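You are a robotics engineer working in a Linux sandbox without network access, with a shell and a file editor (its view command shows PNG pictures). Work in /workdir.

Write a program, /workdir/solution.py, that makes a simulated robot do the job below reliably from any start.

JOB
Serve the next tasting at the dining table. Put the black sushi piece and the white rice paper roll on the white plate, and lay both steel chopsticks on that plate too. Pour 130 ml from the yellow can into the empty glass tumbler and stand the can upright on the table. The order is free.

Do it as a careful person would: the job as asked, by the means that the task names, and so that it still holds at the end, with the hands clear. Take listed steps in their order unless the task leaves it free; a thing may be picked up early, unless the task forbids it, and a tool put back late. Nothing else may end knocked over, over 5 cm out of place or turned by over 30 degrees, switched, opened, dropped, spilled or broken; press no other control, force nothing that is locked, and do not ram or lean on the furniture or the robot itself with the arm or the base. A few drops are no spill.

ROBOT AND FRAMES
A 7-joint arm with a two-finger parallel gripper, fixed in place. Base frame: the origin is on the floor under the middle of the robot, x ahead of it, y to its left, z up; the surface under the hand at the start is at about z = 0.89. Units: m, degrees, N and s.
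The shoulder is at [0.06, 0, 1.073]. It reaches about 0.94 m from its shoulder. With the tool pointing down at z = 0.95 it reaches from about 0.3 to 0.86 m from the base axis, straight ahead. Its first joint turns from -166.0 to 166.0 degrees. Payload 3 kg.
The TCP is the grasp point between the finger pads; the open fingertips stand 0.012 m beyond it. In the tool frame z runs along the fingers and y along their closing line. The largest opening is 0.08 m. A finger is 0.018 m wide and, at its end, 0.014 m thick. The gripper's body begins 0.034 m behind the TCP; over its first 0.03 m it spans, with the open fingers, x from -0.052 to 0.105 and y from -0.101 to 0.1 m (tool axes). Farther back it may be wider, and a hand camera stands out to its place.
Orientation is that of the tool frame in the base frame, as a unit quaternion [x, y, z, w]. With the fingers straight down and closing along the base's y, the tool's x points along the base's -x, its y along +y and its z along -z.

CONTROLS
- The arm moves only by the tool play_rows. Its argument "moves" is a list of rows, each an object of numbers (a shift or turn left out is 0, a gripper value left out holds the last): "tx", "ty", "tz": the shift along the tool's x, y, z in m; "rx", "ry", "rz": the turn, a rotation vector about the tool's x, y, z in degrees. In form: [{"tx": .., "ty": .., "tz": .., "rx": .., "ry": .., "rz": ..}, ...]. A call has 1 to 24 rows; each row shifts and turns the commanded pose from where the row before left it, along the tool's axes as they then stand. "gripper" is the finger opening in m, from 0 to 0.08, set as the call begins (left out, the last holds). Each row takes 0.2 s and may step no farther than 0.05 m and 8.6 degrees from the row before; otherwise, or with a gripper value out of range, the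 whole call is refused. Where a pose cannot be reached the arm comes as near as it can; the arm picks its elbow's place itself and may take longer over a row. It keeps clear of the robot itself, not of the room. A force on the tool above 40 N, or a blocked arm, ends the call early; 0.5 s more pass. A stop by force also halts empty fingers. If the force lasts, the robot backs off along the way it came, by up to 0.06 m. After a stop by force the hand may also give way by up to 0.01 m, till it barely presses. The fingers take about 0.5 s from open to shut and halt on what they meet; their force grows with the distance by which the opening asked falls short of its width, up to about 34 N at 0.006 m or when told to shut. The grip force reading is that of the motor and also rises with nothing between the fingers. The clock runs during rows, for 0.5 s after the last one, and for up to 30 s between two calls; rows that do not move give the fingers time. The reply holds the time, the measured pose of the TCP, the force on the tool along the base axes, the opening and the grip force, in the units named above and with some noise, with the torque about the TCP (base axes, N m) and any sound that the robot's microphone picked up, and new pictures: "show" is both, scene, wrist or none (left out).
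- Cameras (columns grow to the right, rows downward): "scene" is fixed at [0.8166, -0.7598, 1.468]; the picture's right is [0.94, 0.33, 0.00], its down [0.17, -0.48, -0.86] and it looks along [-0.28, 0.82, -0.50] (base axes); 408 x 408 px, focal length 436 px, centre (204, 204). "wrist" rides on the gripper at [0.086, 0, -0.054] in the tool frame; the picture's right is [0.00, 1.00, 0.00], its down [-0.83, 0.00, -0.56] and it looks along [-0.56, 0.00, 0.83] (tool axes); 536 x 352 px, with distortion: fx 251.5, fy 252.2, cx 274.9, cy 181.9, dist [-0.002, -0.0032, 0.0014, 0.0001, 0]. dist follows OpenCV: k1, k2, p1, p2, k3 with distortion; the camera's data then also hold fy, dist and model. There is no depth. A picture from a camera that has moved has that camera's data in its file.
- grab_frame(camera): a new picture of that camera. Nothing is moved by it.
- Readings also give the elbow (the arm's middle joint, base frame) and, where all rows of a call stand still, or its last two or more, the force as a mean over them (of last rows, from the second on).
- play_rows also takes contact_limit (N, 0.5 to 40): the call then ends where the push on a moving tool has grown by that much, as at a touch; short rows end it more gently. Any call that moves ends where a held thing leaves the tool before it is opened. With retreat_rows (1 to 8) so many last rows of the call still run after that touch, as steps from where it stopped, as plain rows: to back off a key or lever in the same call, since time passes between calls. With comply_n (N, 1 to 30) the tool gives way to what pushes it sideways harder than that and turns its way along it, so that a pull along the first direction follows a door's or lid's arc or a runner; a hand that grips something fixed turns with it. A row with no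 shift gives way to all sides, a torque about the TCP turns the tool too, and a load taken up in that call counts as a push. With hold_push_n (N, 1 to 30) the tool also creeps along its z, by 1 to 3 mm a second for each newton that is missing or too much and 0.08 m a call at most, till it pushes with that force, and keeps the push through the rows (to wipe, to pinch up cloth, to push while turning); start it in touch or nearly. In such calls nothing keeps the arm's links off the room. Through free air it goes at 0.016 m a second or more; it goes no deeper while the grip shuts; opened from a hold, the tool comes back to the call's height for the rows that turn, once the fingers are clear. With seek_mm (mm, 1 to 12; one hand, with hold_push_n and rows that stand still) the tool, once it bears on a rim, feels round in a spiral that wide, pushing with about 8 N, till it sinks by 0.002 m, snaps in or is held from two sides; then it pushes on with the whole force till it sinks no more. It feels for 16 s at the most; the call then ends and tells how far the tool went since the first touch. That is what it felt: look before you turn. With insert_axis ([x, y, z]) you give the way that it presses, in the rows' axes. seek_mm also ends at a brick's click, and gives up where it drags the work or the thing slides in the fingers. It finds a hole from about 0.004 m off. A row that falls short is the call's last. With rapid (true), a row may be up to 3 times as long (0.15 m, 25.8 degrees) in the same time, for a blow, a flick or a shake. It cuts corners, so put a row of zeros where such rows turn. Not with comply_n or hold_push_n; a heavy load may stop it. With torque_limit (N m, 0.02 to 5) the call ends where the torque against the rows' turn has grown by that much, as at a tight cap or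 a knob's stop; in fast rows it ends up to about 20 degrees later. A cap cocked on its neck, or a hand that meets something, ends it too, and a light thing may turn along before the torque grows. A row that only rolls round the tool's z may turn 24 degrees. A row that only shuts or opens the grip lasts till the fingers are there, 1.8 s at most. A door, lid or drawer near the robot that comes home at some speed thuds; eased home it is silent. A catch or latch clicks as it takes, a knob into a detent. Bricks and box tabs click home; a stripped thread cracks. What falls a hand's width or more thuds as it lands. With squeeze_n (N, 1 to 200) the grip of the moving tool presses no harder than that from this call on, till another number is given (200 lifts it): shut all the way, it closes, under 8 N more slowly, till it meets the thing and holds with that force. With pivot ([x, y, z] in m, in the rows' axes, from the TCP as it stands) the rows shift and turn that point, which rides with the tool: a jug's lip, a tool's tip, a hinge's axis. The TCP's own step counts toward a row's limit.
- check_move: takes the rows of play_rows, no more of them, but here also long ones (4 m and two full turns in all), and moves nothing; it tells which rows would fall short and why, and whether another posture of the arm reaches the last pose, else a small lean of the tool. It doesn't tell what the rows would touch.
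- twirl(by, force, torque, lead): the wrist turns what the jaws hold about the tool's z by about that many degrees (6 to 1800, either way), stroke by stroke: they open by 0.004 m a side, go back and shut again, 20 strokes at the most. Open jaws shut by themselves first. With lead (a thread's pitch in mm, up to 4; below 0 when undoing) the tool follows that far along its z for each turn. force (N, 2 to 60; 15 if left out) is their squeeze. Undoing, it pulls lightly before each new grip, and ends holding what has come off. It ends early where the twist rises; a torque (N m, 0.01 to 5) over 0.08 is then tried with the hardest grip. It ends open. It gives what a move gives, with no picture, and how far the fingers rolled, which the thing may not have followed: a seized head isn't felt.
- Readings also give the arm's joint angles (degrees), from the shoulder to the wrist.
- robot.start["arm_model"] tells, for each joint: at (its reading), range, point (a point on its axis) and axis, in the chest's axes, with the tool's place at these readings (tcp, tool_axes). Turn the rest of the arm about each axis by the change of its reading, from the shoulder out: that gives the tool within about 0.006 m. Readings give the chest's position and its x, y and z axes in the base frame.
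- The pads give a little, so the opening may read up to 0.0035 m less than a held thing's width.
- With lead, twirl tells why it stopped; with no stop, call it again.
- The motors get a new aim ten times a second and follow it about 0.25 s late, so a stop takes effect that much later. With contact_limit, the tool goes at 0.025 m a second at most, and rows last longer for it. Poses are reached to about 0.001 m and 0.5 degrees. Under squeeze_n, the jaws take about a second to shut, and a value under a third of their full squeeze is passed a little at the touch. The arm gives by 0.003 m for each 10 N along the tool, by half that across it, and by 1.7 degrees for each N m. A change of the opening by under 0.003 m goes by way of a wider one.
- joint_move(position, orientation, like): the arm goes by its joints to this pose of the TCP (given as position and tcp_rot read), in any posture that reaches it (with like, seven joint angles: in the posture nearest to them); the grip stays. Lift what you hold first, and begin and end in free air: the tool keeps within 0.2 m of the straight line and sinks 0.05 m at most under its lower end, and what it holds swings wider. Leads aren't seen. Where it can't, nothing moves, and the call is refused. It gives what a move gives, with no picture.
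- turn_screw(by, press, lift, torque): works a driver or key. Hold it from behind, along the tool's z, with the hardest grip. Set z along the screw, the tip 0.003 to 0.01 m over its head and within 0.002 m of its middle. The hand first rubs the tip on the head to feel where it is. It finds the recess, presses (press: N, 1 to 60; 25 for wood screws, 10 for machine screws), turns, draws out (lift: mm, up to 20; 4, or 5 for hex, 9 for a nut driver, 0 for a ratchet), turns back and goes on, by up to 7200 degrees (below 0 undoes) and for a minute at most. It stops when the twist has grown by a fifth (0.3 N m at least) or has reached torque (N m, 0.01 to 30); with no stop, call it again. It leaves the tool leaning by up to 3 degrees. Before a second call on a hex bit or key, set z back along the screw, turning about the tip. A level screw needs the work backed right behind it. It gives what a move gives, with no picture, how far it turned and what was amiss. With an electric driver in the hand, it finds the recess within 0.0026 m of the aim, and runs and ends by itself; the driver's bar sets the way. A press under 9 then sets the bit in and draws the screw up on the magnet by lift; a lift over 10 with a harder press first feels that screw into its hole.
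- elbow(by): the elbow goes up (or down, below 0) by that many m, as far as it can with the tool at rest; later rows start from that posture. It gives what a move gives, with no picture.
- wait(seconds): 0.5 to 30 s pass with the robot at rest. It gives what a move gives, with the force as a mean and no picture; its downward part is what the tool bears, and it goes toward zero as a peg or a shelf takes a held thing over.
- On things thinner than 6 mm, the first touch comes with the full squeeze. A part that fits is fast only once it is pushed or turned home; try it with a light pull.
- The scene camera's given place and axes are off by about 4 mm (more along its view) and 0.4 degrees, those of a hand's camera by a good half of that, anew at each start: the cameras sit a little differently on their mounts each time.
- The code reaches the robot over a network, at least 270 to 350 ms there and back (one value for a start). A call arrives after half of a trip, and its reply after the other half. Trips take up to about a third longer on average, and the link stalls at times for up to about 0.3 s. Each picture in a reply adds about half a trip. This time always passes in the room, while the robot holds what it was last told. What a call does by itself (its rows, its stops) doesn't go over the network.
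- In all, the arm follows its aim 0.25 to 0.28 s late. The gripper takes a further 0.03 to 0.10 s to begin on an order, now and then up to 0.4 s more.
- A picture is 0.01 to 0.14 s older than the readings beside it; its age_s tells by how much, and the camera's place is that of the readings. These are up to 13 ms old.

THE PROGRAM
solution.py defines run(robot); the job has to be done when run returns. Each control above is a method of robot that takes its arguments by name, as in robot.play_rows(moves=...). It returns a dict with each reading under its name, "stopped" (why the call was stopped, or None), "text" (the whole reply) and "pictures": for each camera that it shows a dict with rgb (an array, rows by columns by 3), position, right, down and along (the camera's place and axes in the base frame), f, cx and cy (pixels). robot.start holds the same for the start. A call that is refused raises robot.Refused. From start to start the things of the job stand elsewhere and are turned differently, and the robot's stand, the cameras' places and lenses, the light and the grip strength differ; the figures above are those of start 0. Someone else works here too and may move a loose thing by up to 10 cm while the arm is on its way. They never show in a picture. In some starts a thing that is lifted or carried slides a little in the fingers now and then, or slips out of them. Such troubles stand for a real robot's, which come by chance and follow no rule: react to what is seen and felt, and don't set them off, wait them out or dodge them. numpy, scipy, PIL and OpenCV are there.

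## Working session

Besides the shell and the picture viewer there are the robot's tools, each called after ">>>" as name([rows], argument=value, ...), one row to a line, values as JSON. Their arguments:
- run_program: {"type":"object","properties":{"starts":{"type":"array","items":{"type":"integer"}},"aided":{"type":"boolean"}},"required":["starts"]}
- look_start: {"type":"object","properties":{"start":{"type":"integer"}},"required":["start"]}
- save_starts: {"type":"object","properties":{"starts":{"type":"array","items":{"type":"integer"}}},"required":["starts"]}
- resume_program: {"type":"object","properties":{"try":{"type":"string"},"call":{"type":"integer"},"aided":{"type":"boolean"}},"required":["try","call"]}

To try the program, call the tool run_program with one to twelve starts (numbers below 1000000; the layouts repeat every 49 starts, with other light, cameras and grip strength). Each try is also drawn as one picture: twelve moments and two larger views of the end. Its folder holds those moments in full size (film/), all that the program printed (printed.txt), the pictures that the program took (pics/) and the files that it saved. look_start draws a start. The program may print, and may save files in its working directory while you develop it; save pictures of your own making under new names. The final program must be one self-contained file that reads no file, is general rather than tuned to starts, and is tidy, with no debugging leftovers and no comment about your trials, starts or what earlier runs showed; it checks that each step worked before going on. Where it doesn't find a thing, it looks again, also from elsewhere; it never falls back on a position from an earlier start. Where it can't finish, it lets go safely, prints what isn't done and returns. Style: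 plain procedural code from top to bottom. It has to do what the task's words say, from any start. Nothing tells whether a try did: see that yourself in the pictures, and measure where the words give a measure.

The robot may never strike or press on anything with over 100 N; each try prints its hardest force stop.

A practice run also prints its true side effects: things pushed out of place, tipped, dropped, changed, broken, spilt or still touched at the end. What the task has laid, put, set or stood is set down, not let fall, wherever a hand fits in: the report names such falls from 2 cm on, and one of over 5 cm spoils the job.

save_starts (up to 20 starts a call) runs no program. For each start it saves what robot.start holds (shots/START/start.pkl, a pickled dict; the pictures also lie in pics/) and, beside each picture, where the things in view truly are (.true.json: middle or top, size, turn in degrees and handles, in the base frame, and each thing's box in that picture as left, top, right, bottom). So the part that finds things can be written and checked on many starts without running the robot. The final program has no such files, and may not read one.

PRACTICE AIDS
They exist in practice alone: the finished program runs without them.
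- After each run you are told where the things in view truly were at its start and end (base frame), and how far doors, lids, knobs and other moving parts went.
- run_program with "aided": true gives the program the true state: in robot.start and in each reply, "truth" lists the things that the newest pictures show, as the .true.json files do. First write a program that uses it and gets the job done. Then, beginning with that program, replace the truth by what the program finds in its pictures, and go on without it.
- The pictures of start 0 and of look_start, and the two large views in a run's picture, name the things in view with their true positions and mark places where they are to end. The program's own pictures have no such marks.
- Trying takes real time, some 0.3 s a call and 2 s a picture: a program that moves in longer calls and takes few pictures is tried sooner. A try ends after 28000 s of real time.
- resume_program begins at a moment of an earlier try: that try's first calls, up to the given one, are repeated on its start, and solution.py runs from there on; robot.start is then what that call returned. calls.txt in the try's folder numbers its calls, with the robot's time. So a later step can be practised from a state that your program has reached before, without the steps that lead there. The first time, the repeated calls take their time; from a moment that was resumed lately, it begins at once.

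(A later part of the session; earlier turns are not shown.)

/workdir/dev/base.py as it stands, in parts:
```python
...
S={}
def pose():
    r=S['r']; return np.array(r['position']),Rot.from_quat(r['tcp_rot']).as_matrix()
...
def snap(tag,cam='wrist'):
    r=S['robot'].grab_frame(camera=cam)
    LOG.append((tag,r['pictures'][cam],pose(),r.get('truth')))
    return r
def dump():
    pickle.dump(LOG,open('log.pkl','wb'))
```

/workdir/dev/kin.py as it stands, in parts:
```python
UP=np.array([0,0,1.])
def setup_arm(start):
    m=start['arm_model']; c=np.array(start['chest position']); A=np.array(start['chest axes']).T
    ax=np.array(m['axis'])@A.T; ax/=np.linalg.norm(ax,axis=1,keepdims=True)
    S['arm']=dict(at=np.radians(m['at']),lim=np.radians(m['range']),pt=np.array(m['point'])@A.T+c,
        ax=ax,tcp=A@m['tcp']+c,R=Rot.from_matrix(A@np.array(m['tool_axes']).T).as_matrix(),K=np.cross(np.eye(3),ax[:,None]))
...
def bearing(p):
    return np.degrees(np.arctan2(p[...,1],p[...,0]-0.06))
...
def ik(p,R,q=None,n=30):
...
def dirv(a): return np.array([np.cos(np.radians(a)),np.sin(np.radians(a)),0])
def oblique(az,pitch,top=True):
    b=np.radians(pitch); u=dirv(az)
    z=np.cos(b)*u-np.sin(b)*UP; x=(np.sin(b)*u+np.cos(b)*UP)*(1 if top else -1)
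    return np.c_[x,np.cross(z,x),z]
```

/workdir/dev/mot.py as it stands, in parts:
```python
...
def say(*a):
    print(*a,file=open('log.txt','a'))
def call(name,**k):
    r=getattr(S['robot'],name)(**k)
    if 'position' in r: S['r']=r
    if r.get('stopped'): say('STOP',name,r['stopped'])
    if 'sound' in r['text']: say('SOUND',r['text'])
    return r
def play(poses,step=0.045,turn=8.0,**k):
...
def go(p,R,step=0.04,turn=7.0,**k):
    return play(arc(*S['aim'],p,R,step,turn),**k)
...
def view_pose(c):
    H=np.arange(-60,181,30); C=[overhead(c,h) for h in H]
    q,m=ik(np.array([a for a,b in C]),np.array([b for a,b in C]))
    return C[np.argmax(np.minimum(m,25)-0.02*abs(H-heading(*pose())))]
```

View /workdir/dev/m1.png

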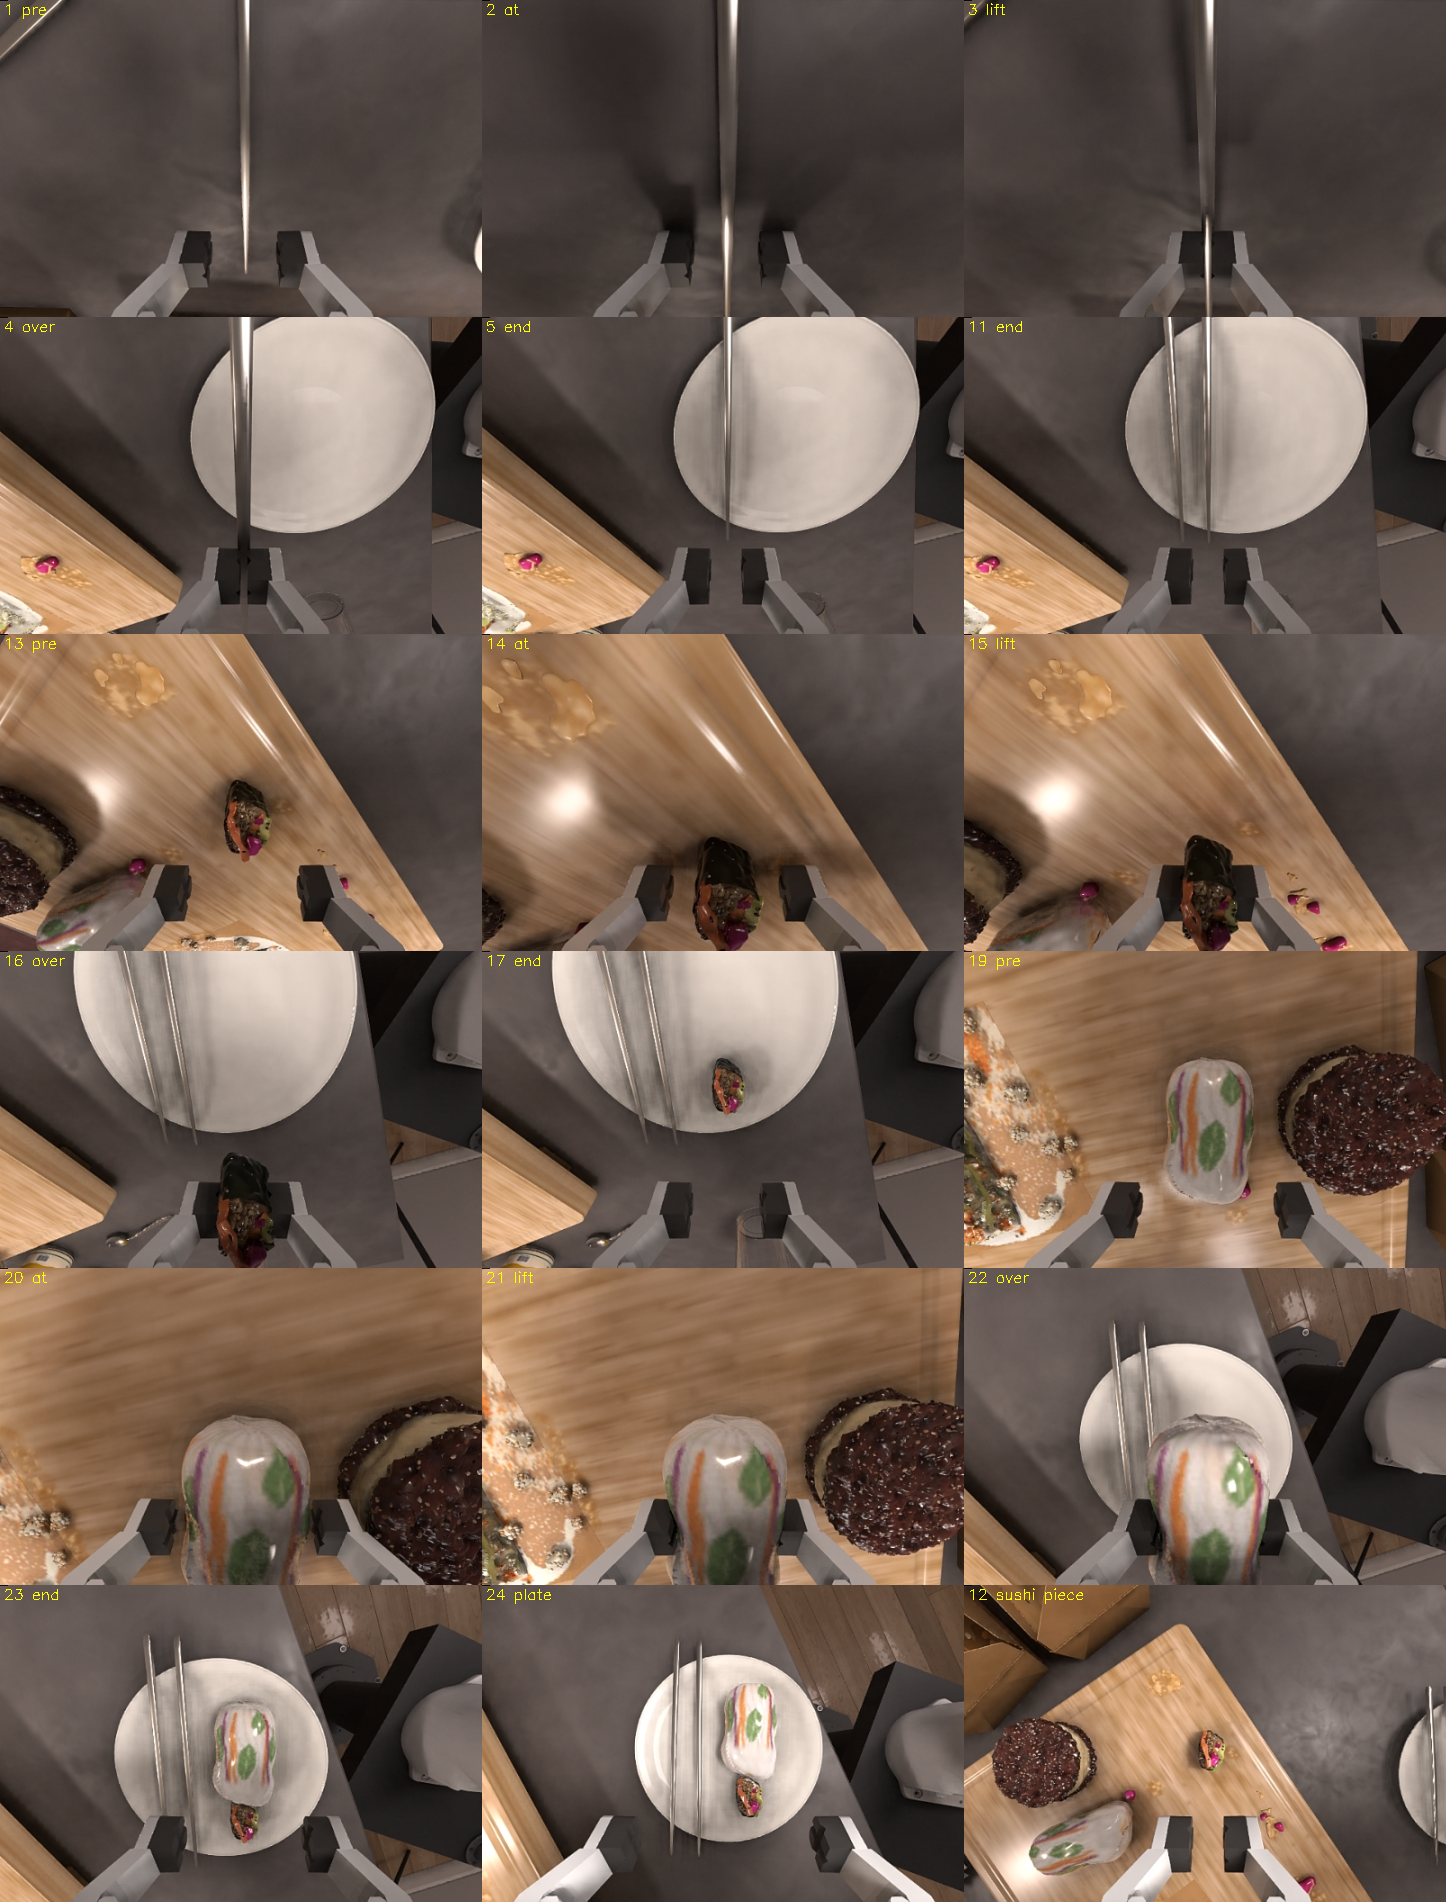

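```bash
cd /workdir; cat dev/base.py dev/kin.py dev/mot.py > solution.py; cat >> solution.py <<'E'
def weigh(s=10):
    r=call('wait',seconds=s); return r['mean force'][2]
def jm(p,R):
    q,m=ik(p[None],R[None]); r=call('joint_move',position=list(p),orientation=list(Rot.from_matrix(R).as_quat()),like=list(np.degrees(q[0]))); S['aim']=p,R
    say('jm',np.degrees(q[0]),m,r['joint angles'],pose()[0]-p)
def inhand(r):
    p,R=pose(); return [(R.T@(np.array(x['centre'])-p),x['tilt']) for x in r['truth'] if 'can' in x['name']],[x['centre'] for x in r['truth'] if 'tumb' in x['name']]
def run(robot):
    S['robot']=robot; S['r']=robot.start; setup_arm(robot.start); S['aim']=pose()
    P={t['name']:t for t in robot.start['truth']}
    can=P['sparkling water can']; c=np.array(can['centre']); az=bearing(c)-25
    say('opening off by',(can['yaw']+180-az-45+180)%360-180)
    R=oblique(az,45); g=np.array([c[0],c[1],1.01-0.022])-0.004*dirv(az)
    jm(g-0.09*R[:,2]+0.03*UP,R); r=snap('pre0'); say(c,inhand(r)); c=np.array([x for x in r['truth'] if 'can' in x['name']][0]['centre']); g=np.array([c[0],c[1],1.01-0.022])-0.004*dirv(az)
    go(g-0.06*R[:,2],R); snap('pre'); go(g-0.02*R[:,2],R)
    r=go(g,R,contact_limit=2); say(g,r['position']); 
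    r=call('play_rows',moves=[{}],gripper=0.0); say(r['gripper_width'],r['finger_force']); snap('shut')
    r=go(g+0.125*UP-0.03*dirv(az),R,0.02); say('lift',inhand(snap('lift')))
    gl=np.array(P['tumbler']['centre']); psi=bearing(gl)-90; u=dirv(psi)
    def at(t):
        T=Rot.from_rotvec(np.radians(t)*np.cross(UP,u)).as_matrix(); a=np.radians(t)
        lz=min(0.135,max((0.016+0.028*np.cos(a))/max(0.01,np.sin(a)),0.955-0.982+0.12*np.cos(a)+0.006*np.sin(a)))
        lip=np.array([gl[0],gl[1],0.982+lz])-u*(0.012+max(0,45-t)*0.001)
        return lip-T@(0.022*UP+0.026*u+0.004*dirv(psi-45)),T@oblique(psi-45,45)
    p,R2=at(0); mid=np.array([.06,0,p[2]])+0.6*dirv(bearing(c))
    go(mid,R,0.025); r=go(np.array([.06,0,p[2]])+0.5*dirv(bearing(p)),R2,0.025,5); r=go(p,R2,0.025,5); say(r['joint angles'],inhand(snap('t0')))
    w0=weigh(20); say('w0',w0)
    t=0
    for t1 in (25,45,58,70,76,80,84):
        r=play([at(x) for x in np.linspace(t,t1,int((t1-t)/(3 if t1<50 else 1))+1)[1:]]); t=t1
        h=inhand(snap('t%d'%t))
        if t>50: w=weigh(2),weigh(10); say(t,(np.array(w)-w0)/0.00981,h,r['joint angles'],r['gripper_width'])
        if t==80: snap('s','scene')
    r=play([at(x) for x in np.linspace(t,0,24)[1:]]); say('back',(weigh(20)-w0)/0.00981,inhand(snap('end')))
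    go(np.array([.06,0,p[2]])+0.5*dirv(bearing(p)),R2,0.025,5); go(mid,R,0.025,5); go(g+0.125*UP-0.03*dirv(az),R,0.025); go(g+0.01*UP,R); r=go(g-0.005*UP,R,0.002,contact_limit=3); say(g,r['position'])
    call('play_rows',moves=[{}],gripper=0.08); go(g-0.08*R[:,2],R)
    go(g+0.15*UP-0.05*dirv(az),R); jm(*view_pose(np.r_[gl[:2],1.2])); snap('glass')
    dump()
E
```

```text
(no output)
```

>>> run_program(starts=[2,4,7,21,26,32], aided=true)

```text
start 2: the program ran to its end; ended at 185 s after 53 calls; force stops 0; side effects: none; picture: runs/007_start2/film.png
truly, at the start (base frame, m): steel chopstick middle [0.301, -0.453, 0.893], turned -89.0 degrees; side plate middle [0.363, -0.165, 0.9], turned -115.0 degrees; steel chopstick middle [0.345, -0.679, 0.893], turned -57.0 degrees; sushi piece middle [0.645, -0.384, 0.958]; rice paper roll middle [0.805, -0.368, 0.966]; sparkling water can middle [0.83, 0.035, 0.95], turned -163.0 degrees; tumbler middle [0.324, 0.064, 0.936], turned -18.0 degrees; pickled cabbage bit middle [0.626, -0.198, 0.95], turned -90.0 degrees; pickled cabbage bit middle [0.62, -0.271, 0.949], turned -90.0 degrees
truly, at the end (base frame, m): steel chopstick middle [0.301, -0.453, 0.893], turned -89.0 degrees; side plate middle [0.363, -0.165, 0.9], turned -115.0 degrees; steel chopstick middle [0.345, -0.679, 0.893], turned -57.0 degrees; sushi piece middle [0.645, -0.384, 0.958]; rice paper roll middle [0.805, -0.368, 0.966]; sparkling water can middle [0.83, 0.034, 0.95], turned -162.0 degrees; tumbler middle [0.324, 0.064, 0.936], turned -18.0 degrees; teaspoon middle [0.625, 0.03, 0.897], turned 6.0 degrees
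truly, parts that move: ring pull turns from 0 (shut) to 80 (open) degrees: 16 at the start, 15.9 to 16 on the way, 15.9 at the end

start 4: the program ran to its end; ended at 184 s after 53 calls; force stops 0; side effects: none; picture: runs/007_start4/film.png
truly, at the start (base frame, m): steel chopstick middle [0.593, -0.023, 0.893], turned 56.0 degrees; side plate middle [0.388, 0.122, 0.9], turned -101.0 degrees; steel chopstick middle [0.696, -0.152, 0.893], turned -5.0 degrees; sushi piece middle [0.727, 0.185, 0.958]; rice paper roll middle [0.829, 0.31, 0.966]; sparkling water can middle [0.554, 0.595, 0.95], turned 72.0 degrees; tumbler middle [0.226, 0.366, 0.936], turned -161.0 degrees; teaspoon middle [0.421, 0.463, 0.897], turned 51.0 degrees; ring pull middle [0.557, 0.604, 1.012], turned to 16.0 degrees (shut 0.0, open 80.0); pickled cabbage bit middle [0.582, 0.303, 0.95], turned -45.0 degrees; dip dish middle [0.481, 0.672, 0.905], turned -45.0 degrees
truly, at the end (base frame, m): steel chopstick middle [0.593, -0.023, 0.893], turned 56.0 degrees; side plate middle [0.388, 0.122, 0.9], turned -101.0 degrees; steel chopstick middle [0.696, -0.152, 0.893], turned -5.0 degrees; sushi piece middle [0.727, 0.185, 0.958]; rice paper roll middle [0.829, 0.31, 0.966]; sparkling water can middle [0.557, 0.596, 0.95], turned 73.0 degrees; tumbler middle [0.226, 0.366, 0.936], turned -161.0 degrees; teaspoon middle [0.421, 0.463, 0.897], turned 51.0 degrees; pickled cabbage bit middle [0.582, 0.303, 0.95], turned -45.0 degrees; ring pull middle [0.56, 0.605, 1.012], turned to 15.9 degrees (shut 0.0, open 80.0)
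truly, parts that move: ring pull turns from 0 (shut) to 80 (open) degrees: 16 at the start, 15.9 to 16 on the way, 15.9 at the end

start 7: the program ran to its end; ended at 183 s after 53 calls; force stops 0; side effects: can broken; picture: runs/007_start7/film.png
truly, at the start (base frame, m): steel chopstick middle [0.54, -0.085, 0.893], turned -178.0 degrees; side plate middle [0.353, 0.139, 0.9], turned 70.0 degrees; steel chopstick middle [0.776, -0.133, 0.893], turned 125.0 degrees; sushi piece middle [0.657, 0.185, 0.958]; rice paper roll middle [0.759, 0.31, 0.966]; sparkling water can middle [0.324, 0.573, 0.95], turned -165.0 degrees; tumbler middle [0.108, 0.288, 0.936], turned 102.0 degrees; pickled cabbage bit middle [0.559, 0.247, 0.949], turned -45.0 degrees; pickled cabbage bit middle [0.512, 0.303, 0.95], turned -45.0 degrees
truly, at the end (base frame, m): steel chopstick middle [0.54, -0.085, 0.893], turned -178.0 degrees; side plate middle [0.353, 0.139, 0.9], turned 70.0 degrees; sushi piece middle [0.657, 0.185, 0.958]; rice paper roll middle [0.759, 0.31, 0.966]; sparkling water can middle [0.323, 0.571, 0.95], turned -166.0 degrees; tumbler middle [0.108, 0.288, 0.936], turned 102.0 degrees; ring pull middle [0.314, 0.569, 1.012], turned to 15.9 degrees (shut 0.0, open 80.0); teaspoon middle [0.35, 0.463, 0.897], turned 51.0 degrees
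truly, parts that move: ring pull turns from 0 (shut) to 80 (open) degrees: 16 at the start, 15.9 to 16 on the way, 15.9 at the end

start 21: the program ran to its end; ended at 188 s after 53 calls; force stops 0; side effects: none; picture: runs/007_start21/film.png
truly, at the start (base frame, m): steel chopstick middle [0.481, -0.592, 0.893], turned -2.0 degrees; side plate middle [0.371, -0.162, 0.9], turned -32.0 degrees; steel chopstick middle [0.428, -0.433, 0.893], turned 114.0 degrees; sushi piece middle [0.645, -0.384, 0.958]; rice paper roll middle [0.805, -0.368, 0.966]; sparkling water can middle [0.801, 0.04, 0.95], turned 79.0 degrees; tumbler middle [0.291, 0.046, 0.936], turned 162.0 degrees; pickled cabbage bit middle [0.626, -0.198, 0.95], turned -90.0 degrees; pickled cabbage bit middle [0.62, -0.271, 0.949], turned -90.0 degrees; ring pull middle [0.803, 0.049, 1.012], turned to 16.0 degrees (shut 0.0, open 80.0); courgette lasagne middle [0.796, -0.149, 0.963]; teaspoon middle [0.625, 0.03, 0.897], turned 6.0 degrees; nut cheese crumb middle [0.754, -0.229, 0.951], turned -90.0 degrees
truly, at the end (base frame, m): steel chopstick middle [0.481, -0.592, 0.893], turned -2.0 degrees; side plate middle [0.371, -0.162, 0.9], turned -32.0 degrees; steel chopstick middle [0.428, -0.433, 0.893], turned 114.0 degrees; sushi piece middle [0.645, -0.384, 0.958]; rice paper roll middle [0.805, -0.368, 0.966]; sparkling water can middle [0.807, 0.038, 0.95], turned 81.0 degrees; tumbler middle [0.291, 0.046, 0.936], turned 162.0 degrees; teaspoon middle [0.625, 0.03, 0.897], turned 6.0 degrees
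truly, parts that move: ring pull turns from 0 (shut) to 80 (open) degrees: 16 at the start, 15.9 to 16 on the way, 15.9 at the end

start 26: the program ran to its end; ended at 182 s after 53 calls; force stops 0; side effects: can broken; picture: runs/007_start26/film.png
truly, at the start (base frame, m): steel chopstick middle [0.34, -0.295, 0.893], turned 46.0 degrees; side plate middle [0.404, -0.01, 0.9], turned -163.0 degrees; steel chopstick middle [0.408, -0.49, 0.893], turned 171.0 degrees; sushi piece middle [0.645, -0.334, 0.958]; rice paper roll middle [0.805, -0.318, 0.966]; sparkling water can middle [0.763, 0.095, 0.95], turned -86.0 degrees; tumbler middle [0.556, 0.188, 0.936], turned 174.0 degrees; pickled cabbage bit middle [0.626, -0.148, 0.95], turned -90.0 degrees; pickled cabbage bit middle [0.62, -0.221, 0.949], turned -90.0 degrees; nut cheese crumb middle [0.753, -0.179, 0.951], turned -90.0 degrees; nut cheese crumb middle [0.783, -0.154, 0.949], turned -93.0 degrees; bamboo serving board middle [0.76, -0.234, 0.917], turned -86.0 degrees; courgette lasagne middle [0.796, -0.099, 0.963]; pickled cabbage bit middle [0.748, -0.334, 0.951], turned -90.0 degrees
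truly, at the end (base frame, m): steel chopstick middle [0.34, -0.295, 0.893], turned 46.0 degrees; side plate middle [0.404, -0.01, 0.9], turned -163.0 degrees; steel chopstick middle [0.408, -0.49, 0.893], turned 171.0 degrees; sushi piece middle [0.645, -0.334, 0.958]; rice paper roll middle [0.805, -0.318, 0.966]; sparkling water can middle [0.763, 0.094, 0.95], turned -86.0 degrees; tumbler middle [0.556, 0.188, 0.936], turned 174.0 degrees; teaspoon middle [0.625, 0.08, 0.897], turned 6.0 degrees; ring pull middle [0.764, 0.085, 1.012], turned to 15.9 degrees (shut 0.0, open 80.0); dip dish middle [0.815, 0.185, 0.905], turned -90.0 degrees; steel fork middle [0.823, -0.028, 0.955], turned -11.0 degrees; courgette lasagne middle [0.796, -0.099, 0.963]
truly, parts that move: ring pull turns from 0 (shut) to 80 (open) degrees: 16 at the start, 15.9 to 16 on the way, 15.9 at the end

start 32: the program ran to its end; ended at 195 s after 55 calls; force stops 0; side effects: none; picture: runs/007_start32/film.png
truly, at the start (base frame, m): steel chopstick middle [0.607, -0.138, 0.893], turned -121.0 degrees; side plate middle [0.42, 0.085, 0.9], turned -55.0 degrees; steel chopstick middle [0.586, -0.043, 0.893], turned 52.0 degrees; sushi piece middle [0.657, 0.185, 0.958]; rice paper roll middle [0.759, 0.31, 0.966]; sparkling water can middle [0.45, 0.791, 0.95], turned -162.0 degrees; tumbler middle [0.175, 0.168, 0.936], turned -62.0 degrees
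truly, at the end (base frame, m): steel chopstick middle [0.607, -0.138, 0.893], turned -121.0 degrees; side plate middle [0.42, 0.085, 0.9], turned -55.0 degrees; steel chopstick middle [0.586, -0.043, 0.893], turned 52.0 degrees; sushi piece middle [0.657, 0.185, 0.958]; rice paper roll middle [0.759, 0.31, 0.966]; sparkling water can middle [0.458, 0.797, 0.95], turned -166.0 degrees; tumbler middle [0.175, 0.168, 0.936], turned -62.0 degrees; pickled cabbage bit middle [0.512, 0.303, 0.95], turned -45.0 degrees; teaspoon middle [0.35, 0.463, 0.897], turned 51.0 degrees
truly, parts that move: ring pull turns from 0 (shut) to 80 (open) degrees: 16 at the start, 15.9 to 16 on the way, 15.9 at the end
```

```bash
cd /workdir; for s in 2 4 7 21 26 32; do echo "#### $s"; cut -c1-200 runs/007_start$s/log.txt | sed 's/the commanded pose now.*//; s/the force on the tool changed by as much as was asked/touch/; s/array//' | grep -v '^jm'; done; grep ^jm runs/007_start{2,32}/log.txt
```

```text
#### 2
opening off by -5.602562202499826
[0.83  0.035 0.95 ] ([(([-0.0457,  0.0001,  0.1413]), 0)], [[0.324, 0.064, 0.936]])
[0.8263 0.0365 0.988 ] [0.8261, 0.0363, 0.9883]
0.0649 21.0
lift ([(([-0.0243,  0.0002,  0.0299]), 0)], [[0.324, 0.064, 0.936]])
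[24.4, -19.5, 15.3, 135.5, -10.7, 105.4, -20.8] ([(([-0.0251,  0.0001,  0.03  ]), 0)], [[0.324, 0.064, 0.936]])
w0 -2.38
58 [11.213  -1.0194] ([(([-0.0246,  0.0002,  0.0294]), 58)], [[0.324, 0.064, 0.936]]) [23.5, -26.3, -12.6, 149.3, 14.0, 87.9, -65.3] 0.0649
70 [13.2518 16.3099] ([(([-0.0252, -0.0002,  0.0313]), 70)], [[0.324, 0.064, 0.936]]) [23.5, -23.3, -18.4, 149.5, 19.7, 89.2, -76.1] 0.0649
76 [71.3558 62.1814] ([(([-0.0249,  0.0002,  0.0302]), 76)], [[0.324, 0.064, 0.936]]) [23.6, -21.8, -21.1, 149.3, 22.5, 90.5, -81.4] 0.0649
80 [80.5301 96.84  ] ([(([-0.0244, -0.0002,  0.0298]), 80)], [[0.324, 0.064, 0.936]]) [23.5, -20.7, -22.8, 149.2, 24.4, 91.7, -84.5] 0.0649
84 [120.2854 129.4597] ([(([-0.0245,  0.0002,  0.0302]), 84)], [[0.324, 0.064, 0.936]]) [23.5, -19.0, -24.5, 148.6, 26.0, 93.3, -88.1] 0.0649
back 115.18858307849133 ([(([-0.0242, -0.0002,  0.0299]), 0)], [[0.324, 0.064, 0.936]])
STOP play_rows stopped in row 8: touch; 
[0.8263 0.0365 0.988 ] [0.8261, 0.0354, 0.991]
#### 4
opening off by -178.29877541069004
[0.554 0.595 0.95 ] ([(([-0.0447,  0.0001,  0.1407]), 0)], [[0.226, 0.366, 0.936]])
[0.5504 0.5933 0.988 ] [0.5501, 0.5932, 0.9871]
0.0619 36.8
lift ([(([-0.0228,  0.0001,  0.0301]), 0)], [[0.226, 0.366, 0.936]])
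[70.1, 1.8, 16.9, 113.2, -17.5, 106.7, -22.2] ([(([-0.0231,  0.0005,  0.0299]), 1)], [[0.226, 0.366, 0.936]])
w0 -2.44
58 [ 9.1743 -3.0581] ([(([-0.0228,  0.0003,  0.0303]), 58)], [[0.226, 0.366, 0.936]]) [58.4, -2.4, 4.4, 125.8, 18.3, 89.6, -69.5] 0.0619
70 [-8.1549  4.0775] ([(([-0.0231, -0.0002,  0.0302]), 70)], [[0.226, 0.366, 0.936]]) [56.3, 0.0, 2.5, 125.9, 25.4, 91.8, -79.3] 0.0619
76 [8.1549 0.    ] ([(([-0.023 , -0.0001,  0.0297]), 76)], [[0.226, 0.366, 0.936]]) [55.1, 1.7, 1.6, 125.4, 28.8, 94.1, -83.9] 0.0619
80 [17.3293 -2.0387] ([(([-0.0229, -0.    ,  0.0305]), 80)], [[0.226, 0.366, 0.936]]) [54.2, 2.7, 1.1, 125.0, 30.7, 95.8, -87.2] 0.0619
84 [-9.1743  7.1356] ([(([-0.0231, -0.0004,  0.0304]), 84)], [[0.226, 0.366, 0.936]]) [53.4, 3.7, 0.6, 124.8, 32.7, 97.2, -90.1] 0.0619
back 0.0 ([(([-0.0223,  0.    ,  0.0309]), 1)], [[0.226, 0.366, 0.936]])
STOP play_rows stopped in row 9: touch; 
[0.5504 0.5933 0.988 ] [0.5513, 0.593, 0.9882]
#### 7
opening off by -70.26291706722702
[0.324 0.573 0.95 ] ([(([-0.0452, -0.0005,  0.1409]), 0)], [[0.108, 0.288, 0.936]])
[0.3209 0.5704 0.988 ] [0.3209, 0.5704, 0.9881]
0.0595 31.7
lift ([(([-0.0239, -0.0008,  0.0299]), 0)], [[0.108, 0.288, 0.936]])
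[78.8, -17.2, 25.9, 132.3, -10.0, 104.8, -23.4] ([(([-0.0278,  0.0002,  0.0338]), 1)], [[0.108, 0.288, 0.936]])
w0 -2.43
58 [17.3293  9.1743] ([(([-0.0281, -0.0002,  0.034 ]), 58)], [[0.108, 0.288, 0.936]]) [77.5, -21.8, -0.2, 145.8, 17.8, 88.7, -69.6] 0.0588
70 [-9.1743 -2.0387] ([(([-0.0284, -0.0002,  0.0333]), 71)], [[0.108, 0.288, 0.936]]) [76.8, -18.7, -4.7, 146.1, 23.7, 90.4, -80.0] 0.0588
76 [ 1.0194 -2.0387] ([(([-0.0286, -0.0001,  0.0336]), 77)], [[0.108, 0.288, 0.936]]) [76.4, -16.7, -6.8, 145.6, 26.3, 92.3, -84.9] 0.0588
80 [27.5229 -5.0968] ([(([-0.0278,  0.    ,  0.0335]), 80)], [[0.108, 0.288, 0.936]]) [76.1, -15.4, -8.1, 145.2, 27.8, 93.9, -88.1] 0.0588
84 [41.7941 24.4648] ([(([-0.0278,  0.0006,  0.0334]), 84)], [[0.108, 0.288, 0.936]]) [75.6, -14.2, -9.4, 145.1, 29.6, 95.2, -91.4] 0.0588
back 32.61977573904183 ([(([-0.0316, -0.0002,  0.0375]), 1)], [[0.108, 0.288, 0.936]])
SHORT [-0.0004 -0.0012  0.005 ] 0.48338352520262823 [57.2, 9.8, 5.9, 125.1, -83.6, 16.5, -80.8]
STOP play_rows stopped in row 3: touch; 
[0.3209 0.5704 0.988 ] [0.3209, 0.5693, 1.0029]
#### 21
opening off by -124.08989063851402
[0.801 0.04  0.95 ] ([(([-0.0448, -0.0004,  0.1412]), 0)], [[0.291, 0.046, 0.936]])
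[0.7973 0.0415 0.988 ] [0.7977, 0.0414, 0.9882]
0.0637 24.2
lift ([(([-0.0244, -0.0004,  0.0295]), 0)], [[0.291, 0.046, 0.936]])
[24.7, -25.4, 14.7, 140.5, -8.4, 106.6, -19.8] ([(([-0.0244, -0.0004,  0.0292]), 0)], [[0.291, 0.046, 0.936]])
w0 -2.46
58 [ 9.1743 15.2905] ([(([-0.0234,  0.0004,  0.0314]), 55)], [[0.291, 0.046, 0.936]]) [23.1, -33.7, -14.9, 154.9, 12.1, 89.1, -62.9] 0.0633
70 [12.2324 10.1937] ([(([-0.0229,  0.0001,  0.0312]), 67)], [[0.291, 0.046, 0.936]]) [23.3, -31.4, -21.5, 155.6, 16.8, 89.4, -73.0] 0.0633
76 [ 5.0968 11.213 ] ([(([-0.0236, -0.0006,  0.0317]), 73)], [[0.291, 0.046, 0.936]]) [23.5, -30.1, -24.9, 155.5, 19.2, 90.5, -78.1] 0.0633
80 [36.6972  6.1162] ([(([-0.0225, -0.0007,  0.0311]), 77)], [[0.291, 0.046, 0.936]]) [23.7, -28.8, -27.1, 155.3, 20.6, 91.5, -81.5] 0.0633
84 [ 7.1356 13.2518] ([(([-0.0224,  0.0002,  0.0315]), 81)], [[0.291, 0.046, 0.936]]) [24.1, -27.3, -29.1, 155.0, 22.1, 92.6, -84.8] 0.0633
back 5.096839959225263 ([(([-0.0228, -0.    ,  0.0315]), 4)], [[0.291, 0.046, 0.936]])
STOP play_rows stopped in row 9: touch; 
[0.7973 0.0415 0.988 ] [0.7977, 0.0402, 0.99]
#### 26
opening off by 66.30394827798344
[0.763 0.095 0.95 ] ([(([-0.0459, -0.0001,  0.1404]), 0)], [[0.556, 0.188, 0.936]])
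[0.7592 0.0962 0.988 ] [0.7594, 0.0958, 0.9881]
0.0606 33.1
lift ([(([-0.0244, -0.0003,  0.0299]), 0)], [[0.556, 0.188, 0.936]])
[26.6, 24.8, 15.0, 82.3, -24.9, 115.1, -25.2] ([(([-0.0239,  0.0003,  0.0299]), 0)], [[0.556, 0.188, 0.936]])
w0 -2.38
58 [-1.0194 -4.0775] ([(([-0.024 ,  0.0002,  0.0304]), 58)], [[0.556, 0.188, 0.936]]) [4.4, 19.7, 16.2, 97.4, 14.4, 94.9, -63.1] 0.0598
70 [12.2324  0.    ] ([(([-0.0239, -0.0002,  0.0293]), 70)], [[0.556, 0.188, 0.936]]) [0.6, 21.9, 16.7, 97.5, 22.0, 96.3, -71.4] 0.0598
76 [14.2712 14.2712] ([(([-0.0243,  0.0003,  0.0297]), 76)], [[0.556, 0.188, 0.936]]) [-1.4, 23.3, 17.2, 97.1, 25.7, 97.9, -75.5] 0.0598
80 [5.0968 5.0968] ([(([-0.0244,  0.0006,  0.0301]), 80)], [[0.556, 0.188, 0.936]]) [-2.7, 24.2, 17.4, 97.0, 28.0, 99.0, -77.8] 0.0598
84 [45.8716 40.7747] ([(([-0.0248, -0.0003,  0.03  ]), 84)], [[0.556, 0.188, 0.936]]) [-3.9, 25.3, 17.7, 96.5, 30.1, 100.5, -80.1] 0.0598
back 40.77471967380224 ([(([-0.0243, -0.0002,  0.0297]), 0)], [[0.556, 0.188, 0.936]])
STOP play_rows stopped in row 9: touch; 
[0.7592 0.0962 0.988 ] [0.7589, 0.0955, 0.9887]
#### 32
opening off by -65.75454671235391
[0.45  0.791 0.95 ] ([(([-0.0455, -0.0003,  0.1406]), 0)], [[0.175, 0.168, 0.936]])
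[0.4469 0.7885 0.988 ] [0.4469, 0.7881, 0.9884]
0.0558 36.0
lift ([(([-0.0249,  0.0003,  0.0297]), 0)], [[0.175, 0.168, 0.936]])
[81.8, -29.6, 5.4, 144.5, -8.4, 108.9, -14.6] ([(([-0.0346, -0.0007,  0.0345]), 9)], [[0.175, 0.168, 0.936]])
w0 -2.37
58 [-3.0581 -4.0775] ([(([-0.0341, -0.0003,  0.0348]), 52)], [[0.175, 0.168, 0.936]]) [79.4, -44.7, -27.0, 160.3, 5.3, 89.5, -53.6] 0.0542
70 [6.1162 0.    ] ([(([-0.0343,  0.0003,  0.0351]), 64)], [[0.175, 0.168, 0.936]]) [79.4, -43.8, -34.6, 161.2, 8.7, 88.6, -62.8] 0.0542
76 [-13.2518   2.0387] ([(([-0.0349,  0.0003,  0.0353]), 70)], [[0.175, 0.168, 0.936]]) [79.8, -42.9, -38.7, 161.2, 10.5, 89.2, -67.6] 0.0542
80 [ 5.0968 -9.1743] ([(([-0.0345,  0.0001,  0.035 ]), 74)], [[0.175, 0.168, 0.936]]) [80.9, -42.8, -42.1, 161.0, 11.3, 89.7, -70.1] 0.0542
84 [-2.0387 -8.1549] ([(([-0.0338, -0.0001,  0.0351]), 78)], [[0.175, 0.168, 0.936]]) [81.6, -41.8, -45.0, 160.7, 12.5, 90.4, -73.3] 0.0542
back 1.0193679918450798 ([(([-0.034 , -0.0004,  0.035 ]), 9)], [[0.175, 0.168, 0.936]])
SHORT [ 0.0011 -0.0006  0.0041] 0.5105331551148321 [65.0, 52.1, -0.5, 63.2, -40.1, 28.3, -124.0]
STOP play_rows stopped in row 4: touch; 
[0.4469 0.7885 0.988 ] [0.4481, 0.7884, 1.002]
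runs/007_start2/log.txt:jm [  10.4216   14.9415   -5.8612  109.6014  -52.4424   22.5479 -108.7945] [55.5479] [9.0, 14.8, -4.2, 109.6, -53.4, 22.8, -108.4] [-0.0003  0.0006  0.0004]
runs/007_start2/log.txt:jm [ 30.6077 -30.6638   3.996  142.826  -19.1238  94.6367 -37.026 ] [31.174] [30.0, -30.9, 4.5, 142.9, -18.8, 94.5, -37.2] [-0.0003 -0.0002  0.0006]
runs/007_start32/log.txt:jm [  70.3678   34.3229   -4.4495   81.639   -38.5877   28.7449 -122.729 ] [54.639] [69.1, 34.2, -2.7, 81.7, -40.6, 29.1, -121.5] [-0.0001 -0.0002 -0.0003]
runs/007_start32/log.txt:jm [ 65.0468 -35.2985   3.4553 145.1209  -8.3233 102.5445 -17.7661] [28.8791] [63.4, -35.3, 4.9, 145.2, -7.9, 102.4, -18.7] [-0.0001  0.0001 -0.0004]
```

```bash
cd /workdir; ls; ls dev runs; cat dev/base.py dev/kin.py dev/mot.py
```

```text
dev
pics
runs
shots
solution.py
start0
dev:
base.py
kin.py
m1.png
m2.png
mont.py
mot.py
showlog.py
t1.py
tab.py

runs:
003_start0
004_start0
005_start1
005_start10
005_start11
005_start13
005_start2
005_start3
005_start4
005_start5
005_start6
005_start7
005_start8
005_start9
006_start0
006_start11
006_start2
006_start3
006_start4
006_start5
006_start6
006_start9
007_start2
007_start21
007_start26
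007_start32
007_start4
007_start7
import numpy as np, cv2, pickle
from scipy.spatial.transform import Rotation as Rot
np.set_printoptions(precision=4,suppress=True,linewidth=160)
S={}
def pose():
    r=S['r']; return np.array(r['position']),Rot.from_quat(r['tcp_rot']).as_matrix()
def call(name,**k):
    r=getattr(S['robot'],name)(**k)
    if 'position' in r: S['r']=r
    if r.get('stopped'): print('STOP',name,r['stopped'])
    return r
def down(yaw):
    return Rot.from_euler('z',yaw,degrees=True).as_matrix()@np.diag([-1.,1,-1])
def rows_to(p0,R0,p1,R1,step=0.04,turn=7.0):
    rv=Rot.from_matrix(R0.T@R1).as_rotvec()
    n=max(1,int(np.ceil(max(np.linalg.norm(p1-p0)/step,np.degrees(np.linalg.norm(rv))/turn))))
    rows=[]
    for i in range(n):
        R=R0@Rot.from_rotvec(rv*i/n).as_matrix()
        t=R.T@(p1-p0)/n; r=np.degrees(rv)/n
        rows.append(dict(zip(('tx','ty','tz','rx','ry','rz'),map(float,(*t,*r)))))
    return rows
def move(p,R=None,step=0.04,turn=7.0,**k):
    p0,R0=pose()
    rows=rows_to(p0,R0,np.array(p,float),R0 if R is None else R,step,turn)
    for i in range(0,len(rows),24):
        r=call('play_rows',moves=rows[i:i+24],**k)
        if r['stopped']: break
    return r
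def things(r):
    return r['truth']
LOG=[]
def snap(tag,cam='wrist'):
    r=S['robot'].grab_frame(camera=cam)
    LOG.append((tag,r['pictures'][cam],pose(),r.get('truth')))
    return r
def dump():
    pickle.dump(LOG,open('log.pkl','wb'))
UP=np.array([0,0,1.])
def setup_arm(start):
    m=start['arm_model']; c=np.array(start['chest position']); A=np.array(start['chest axes']).T
    ax=np.array(m['axis'])@A.T; ax/=np.linalg.norm(ax,axis=1,keepdims=True)
    S['arm']=dict(at=np.radians(m['at']),lim=np.radians(m['range']),pt=np.array(m['point'])@A.T+c,
        ax=ax,tcp=A@m['tcp']+c,R=Rot.from_matrix(A@np.array(m['tool_axes']).T).as_matrix(),K=np.cross(np.eye(3),ax[:,None]))
def fk(q):
    m=S['arm']; n=len(q); R=np.tile(np.eye(3),(n,1,1)); t=np.zeros((n,3)); ax=[];pt=[]
    for i in range(7):
        ax.append(R@m['ax'][i]); pt.append(R@m['pt'][i]+t)
        d=(q[:,i]-m['at'][i])[:,None,None]; K=m['K'][i]
        R=R@(np.eye(3)+np.sin(d)*K+(1-np.cos(d))*(K@K)); t=pt[-1]-R@m['pt'][i]
    p=R@m['tcp']+t; ax=np.stack(ax,1); pt=np.stack(pt,1)
    return p,R@m['R'],np.concatenate([np.cross(ax,p[:,None]-pt),0.3*ax],2).transpose(0,2,1),pt
def twist(R):
    return np.degrees(np.arctan2(-R[...,1,0]-R[...,0,1],R[...,1,1]-R[...,0,0]))
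def bearing(p):
    return np.degrees(np.arctan2(p[...,1],p[...,0]-0.06))
def heading(p,R):
    return (twist(R)-bearing(p)+138)%360-138
def ik(p,R,q=None,n=30):
    lim=S['arm']['lim']; mid=lim.mean(1); half=(lim[:,1]-lim[:,0])/2
    if q is None:
        q=np.tile(np.radians([0,10,0,110,0,65,0]),(len(p),1)); q[:,0]=np.radians(bearing(p)); q[:,6]=-np.radians(heading(p,R))
    for it in range(n):
        p0,R0,J,_=fk(q)
        e=np.c_[p-p0,0.3*Rot.from_matrix(R@R0.transpose(0,2,1)).as_rotvec()]
        g=-((q-mid)/half)**5*0.25; g[:,2]-=0.05*q[:,2]
        g*=it<n-6
        dq=g+(J.transpose(0,2,1)@np.linalg.solve(J@J.transpose(0,2,1)+1e-4*np.eye(6),e[...,None]-J@g[...,None]))[...,0]
        dq*=np.minimum(1,0.3/(1e-9+abs(dq).max(1,keepdims=True)))
        q=np.clip(q+dq,lim[:,0],lim[:,1])
    err=np.linalg.norm(e,axis=1)
    room=np.minimum(q-lim[:,0],lim[:,1]-q); room[:,3]=np.minimum(room[:,3],q[:,3]-np.radians(27))
    return q,np.where(err<0.002,np.degrees(room.min(1)),-1000*err)
def spin(a): return Rot.from_euler('z',a,degrees=True).as_matrix()
def dirv(a): return np.array([np.cos(np.radians(a)),np.sin(np.radians(a)),0])
def oblique(az,pitch,top=True):
    b=np.radians(pitch); u=dirv(az)
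    z=np.cos(b)*u-np.sin(b)*UP; x=(np.sin(b)*u+np.cos(b)*UP)*(1 if top else -1)
    return np.c_[x,np.cross(z,x),z]
CAM=np.array([0.086,0,-0.054])
def say(*a):
    print(*a,file=open('log.txt','a'))
def call(name,**k):
    r=getattr(S['robot'],name)(**k)
    if 'position' in r: S['r']=r
    if r.get('stopped'): say('STOP',name,r['stopped'])
    if 'sound' in r['text']: say('SOUND',r['text'])
    return r
def play(poses,step=0.045,turn=8.0,**k):
    p0,R0=S['aim']; rows=[]
    for p,R in poses:
        rows+=rows_to(p0,R0,p,R,step,turn); p0,R0=p,R
    for i in range(0,len(rows),24):
        r=call('play_rows',moves=rows[i:i+24],**k)
        if r['stopped']: break
    S['aim']=pose() if r['stopped'] else (p0,R0)
    p1,R1=pose(); e=np.linalg.norm(p1-p0),np.degrees(Rot.from_matrix(R1.T@R0).magnitude())
    if not r['stopped'] and (e[0]>0.003 or e[1]>1): say('SHORT',p1-p0,e[1],r['joint angles'])
    return r
def arc(p0,R0,p1,R1,step=0.04,turn=7.0):
    b0,b1=bearing(p0),bearing(p1); r0,r1=np.hypot(p0[0]-.06,p0[1]),np.hypot(p1[0]-.06,p1[1])
    d=heading(p1,R1)+b1-heading(p0,R0)-b0
    rv=Rot.from_matrix(R0.T@spin(-d)@R1).as_rotvec()
    L=np.linalg.norm([np.radians(b1-b0)*max(r0,r1),r1-r0,p1[2]-p0[2]])
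    n=2+int(np.ceil(max(L/step,(abs(d)+np.degrees(np.linalg.norm(rv)))/turn)))
    v=np.minimum(np.minimum(np.arange(1,n+1),np.arange(n,0,-1)),3.); 
    return [(np.array([.06,0,p0[2]+s*(p1[2]-p0[2])])+(r0+s*(r1-r0))*dirv(b0+s*(b1-b0)),spin(s*d)@R0@Rot.from_rotvec(s*rv).as_matrix()) for s in np.cumsum(v)/v.sum()]
def go(p,R,step=0.04,turn=7.0,**k):
    return play(arc(*S['aim'],p,R,step,turn),**k)
def overhead(c,h):
    R=oblique(bearing(c)+h-180,56)
    return c-R@CAM,R
def view_pose(c):
    H=np.arange(-60,181,30); C=[overhead(c,h) for h in H]
    q,m=ik(np.array([a for a,b in C]),np.array([b for a,b in C]))
    return C[np.argmax(np.minimum(m,25)-0.02*abs(H-heading(*pose())))]
```

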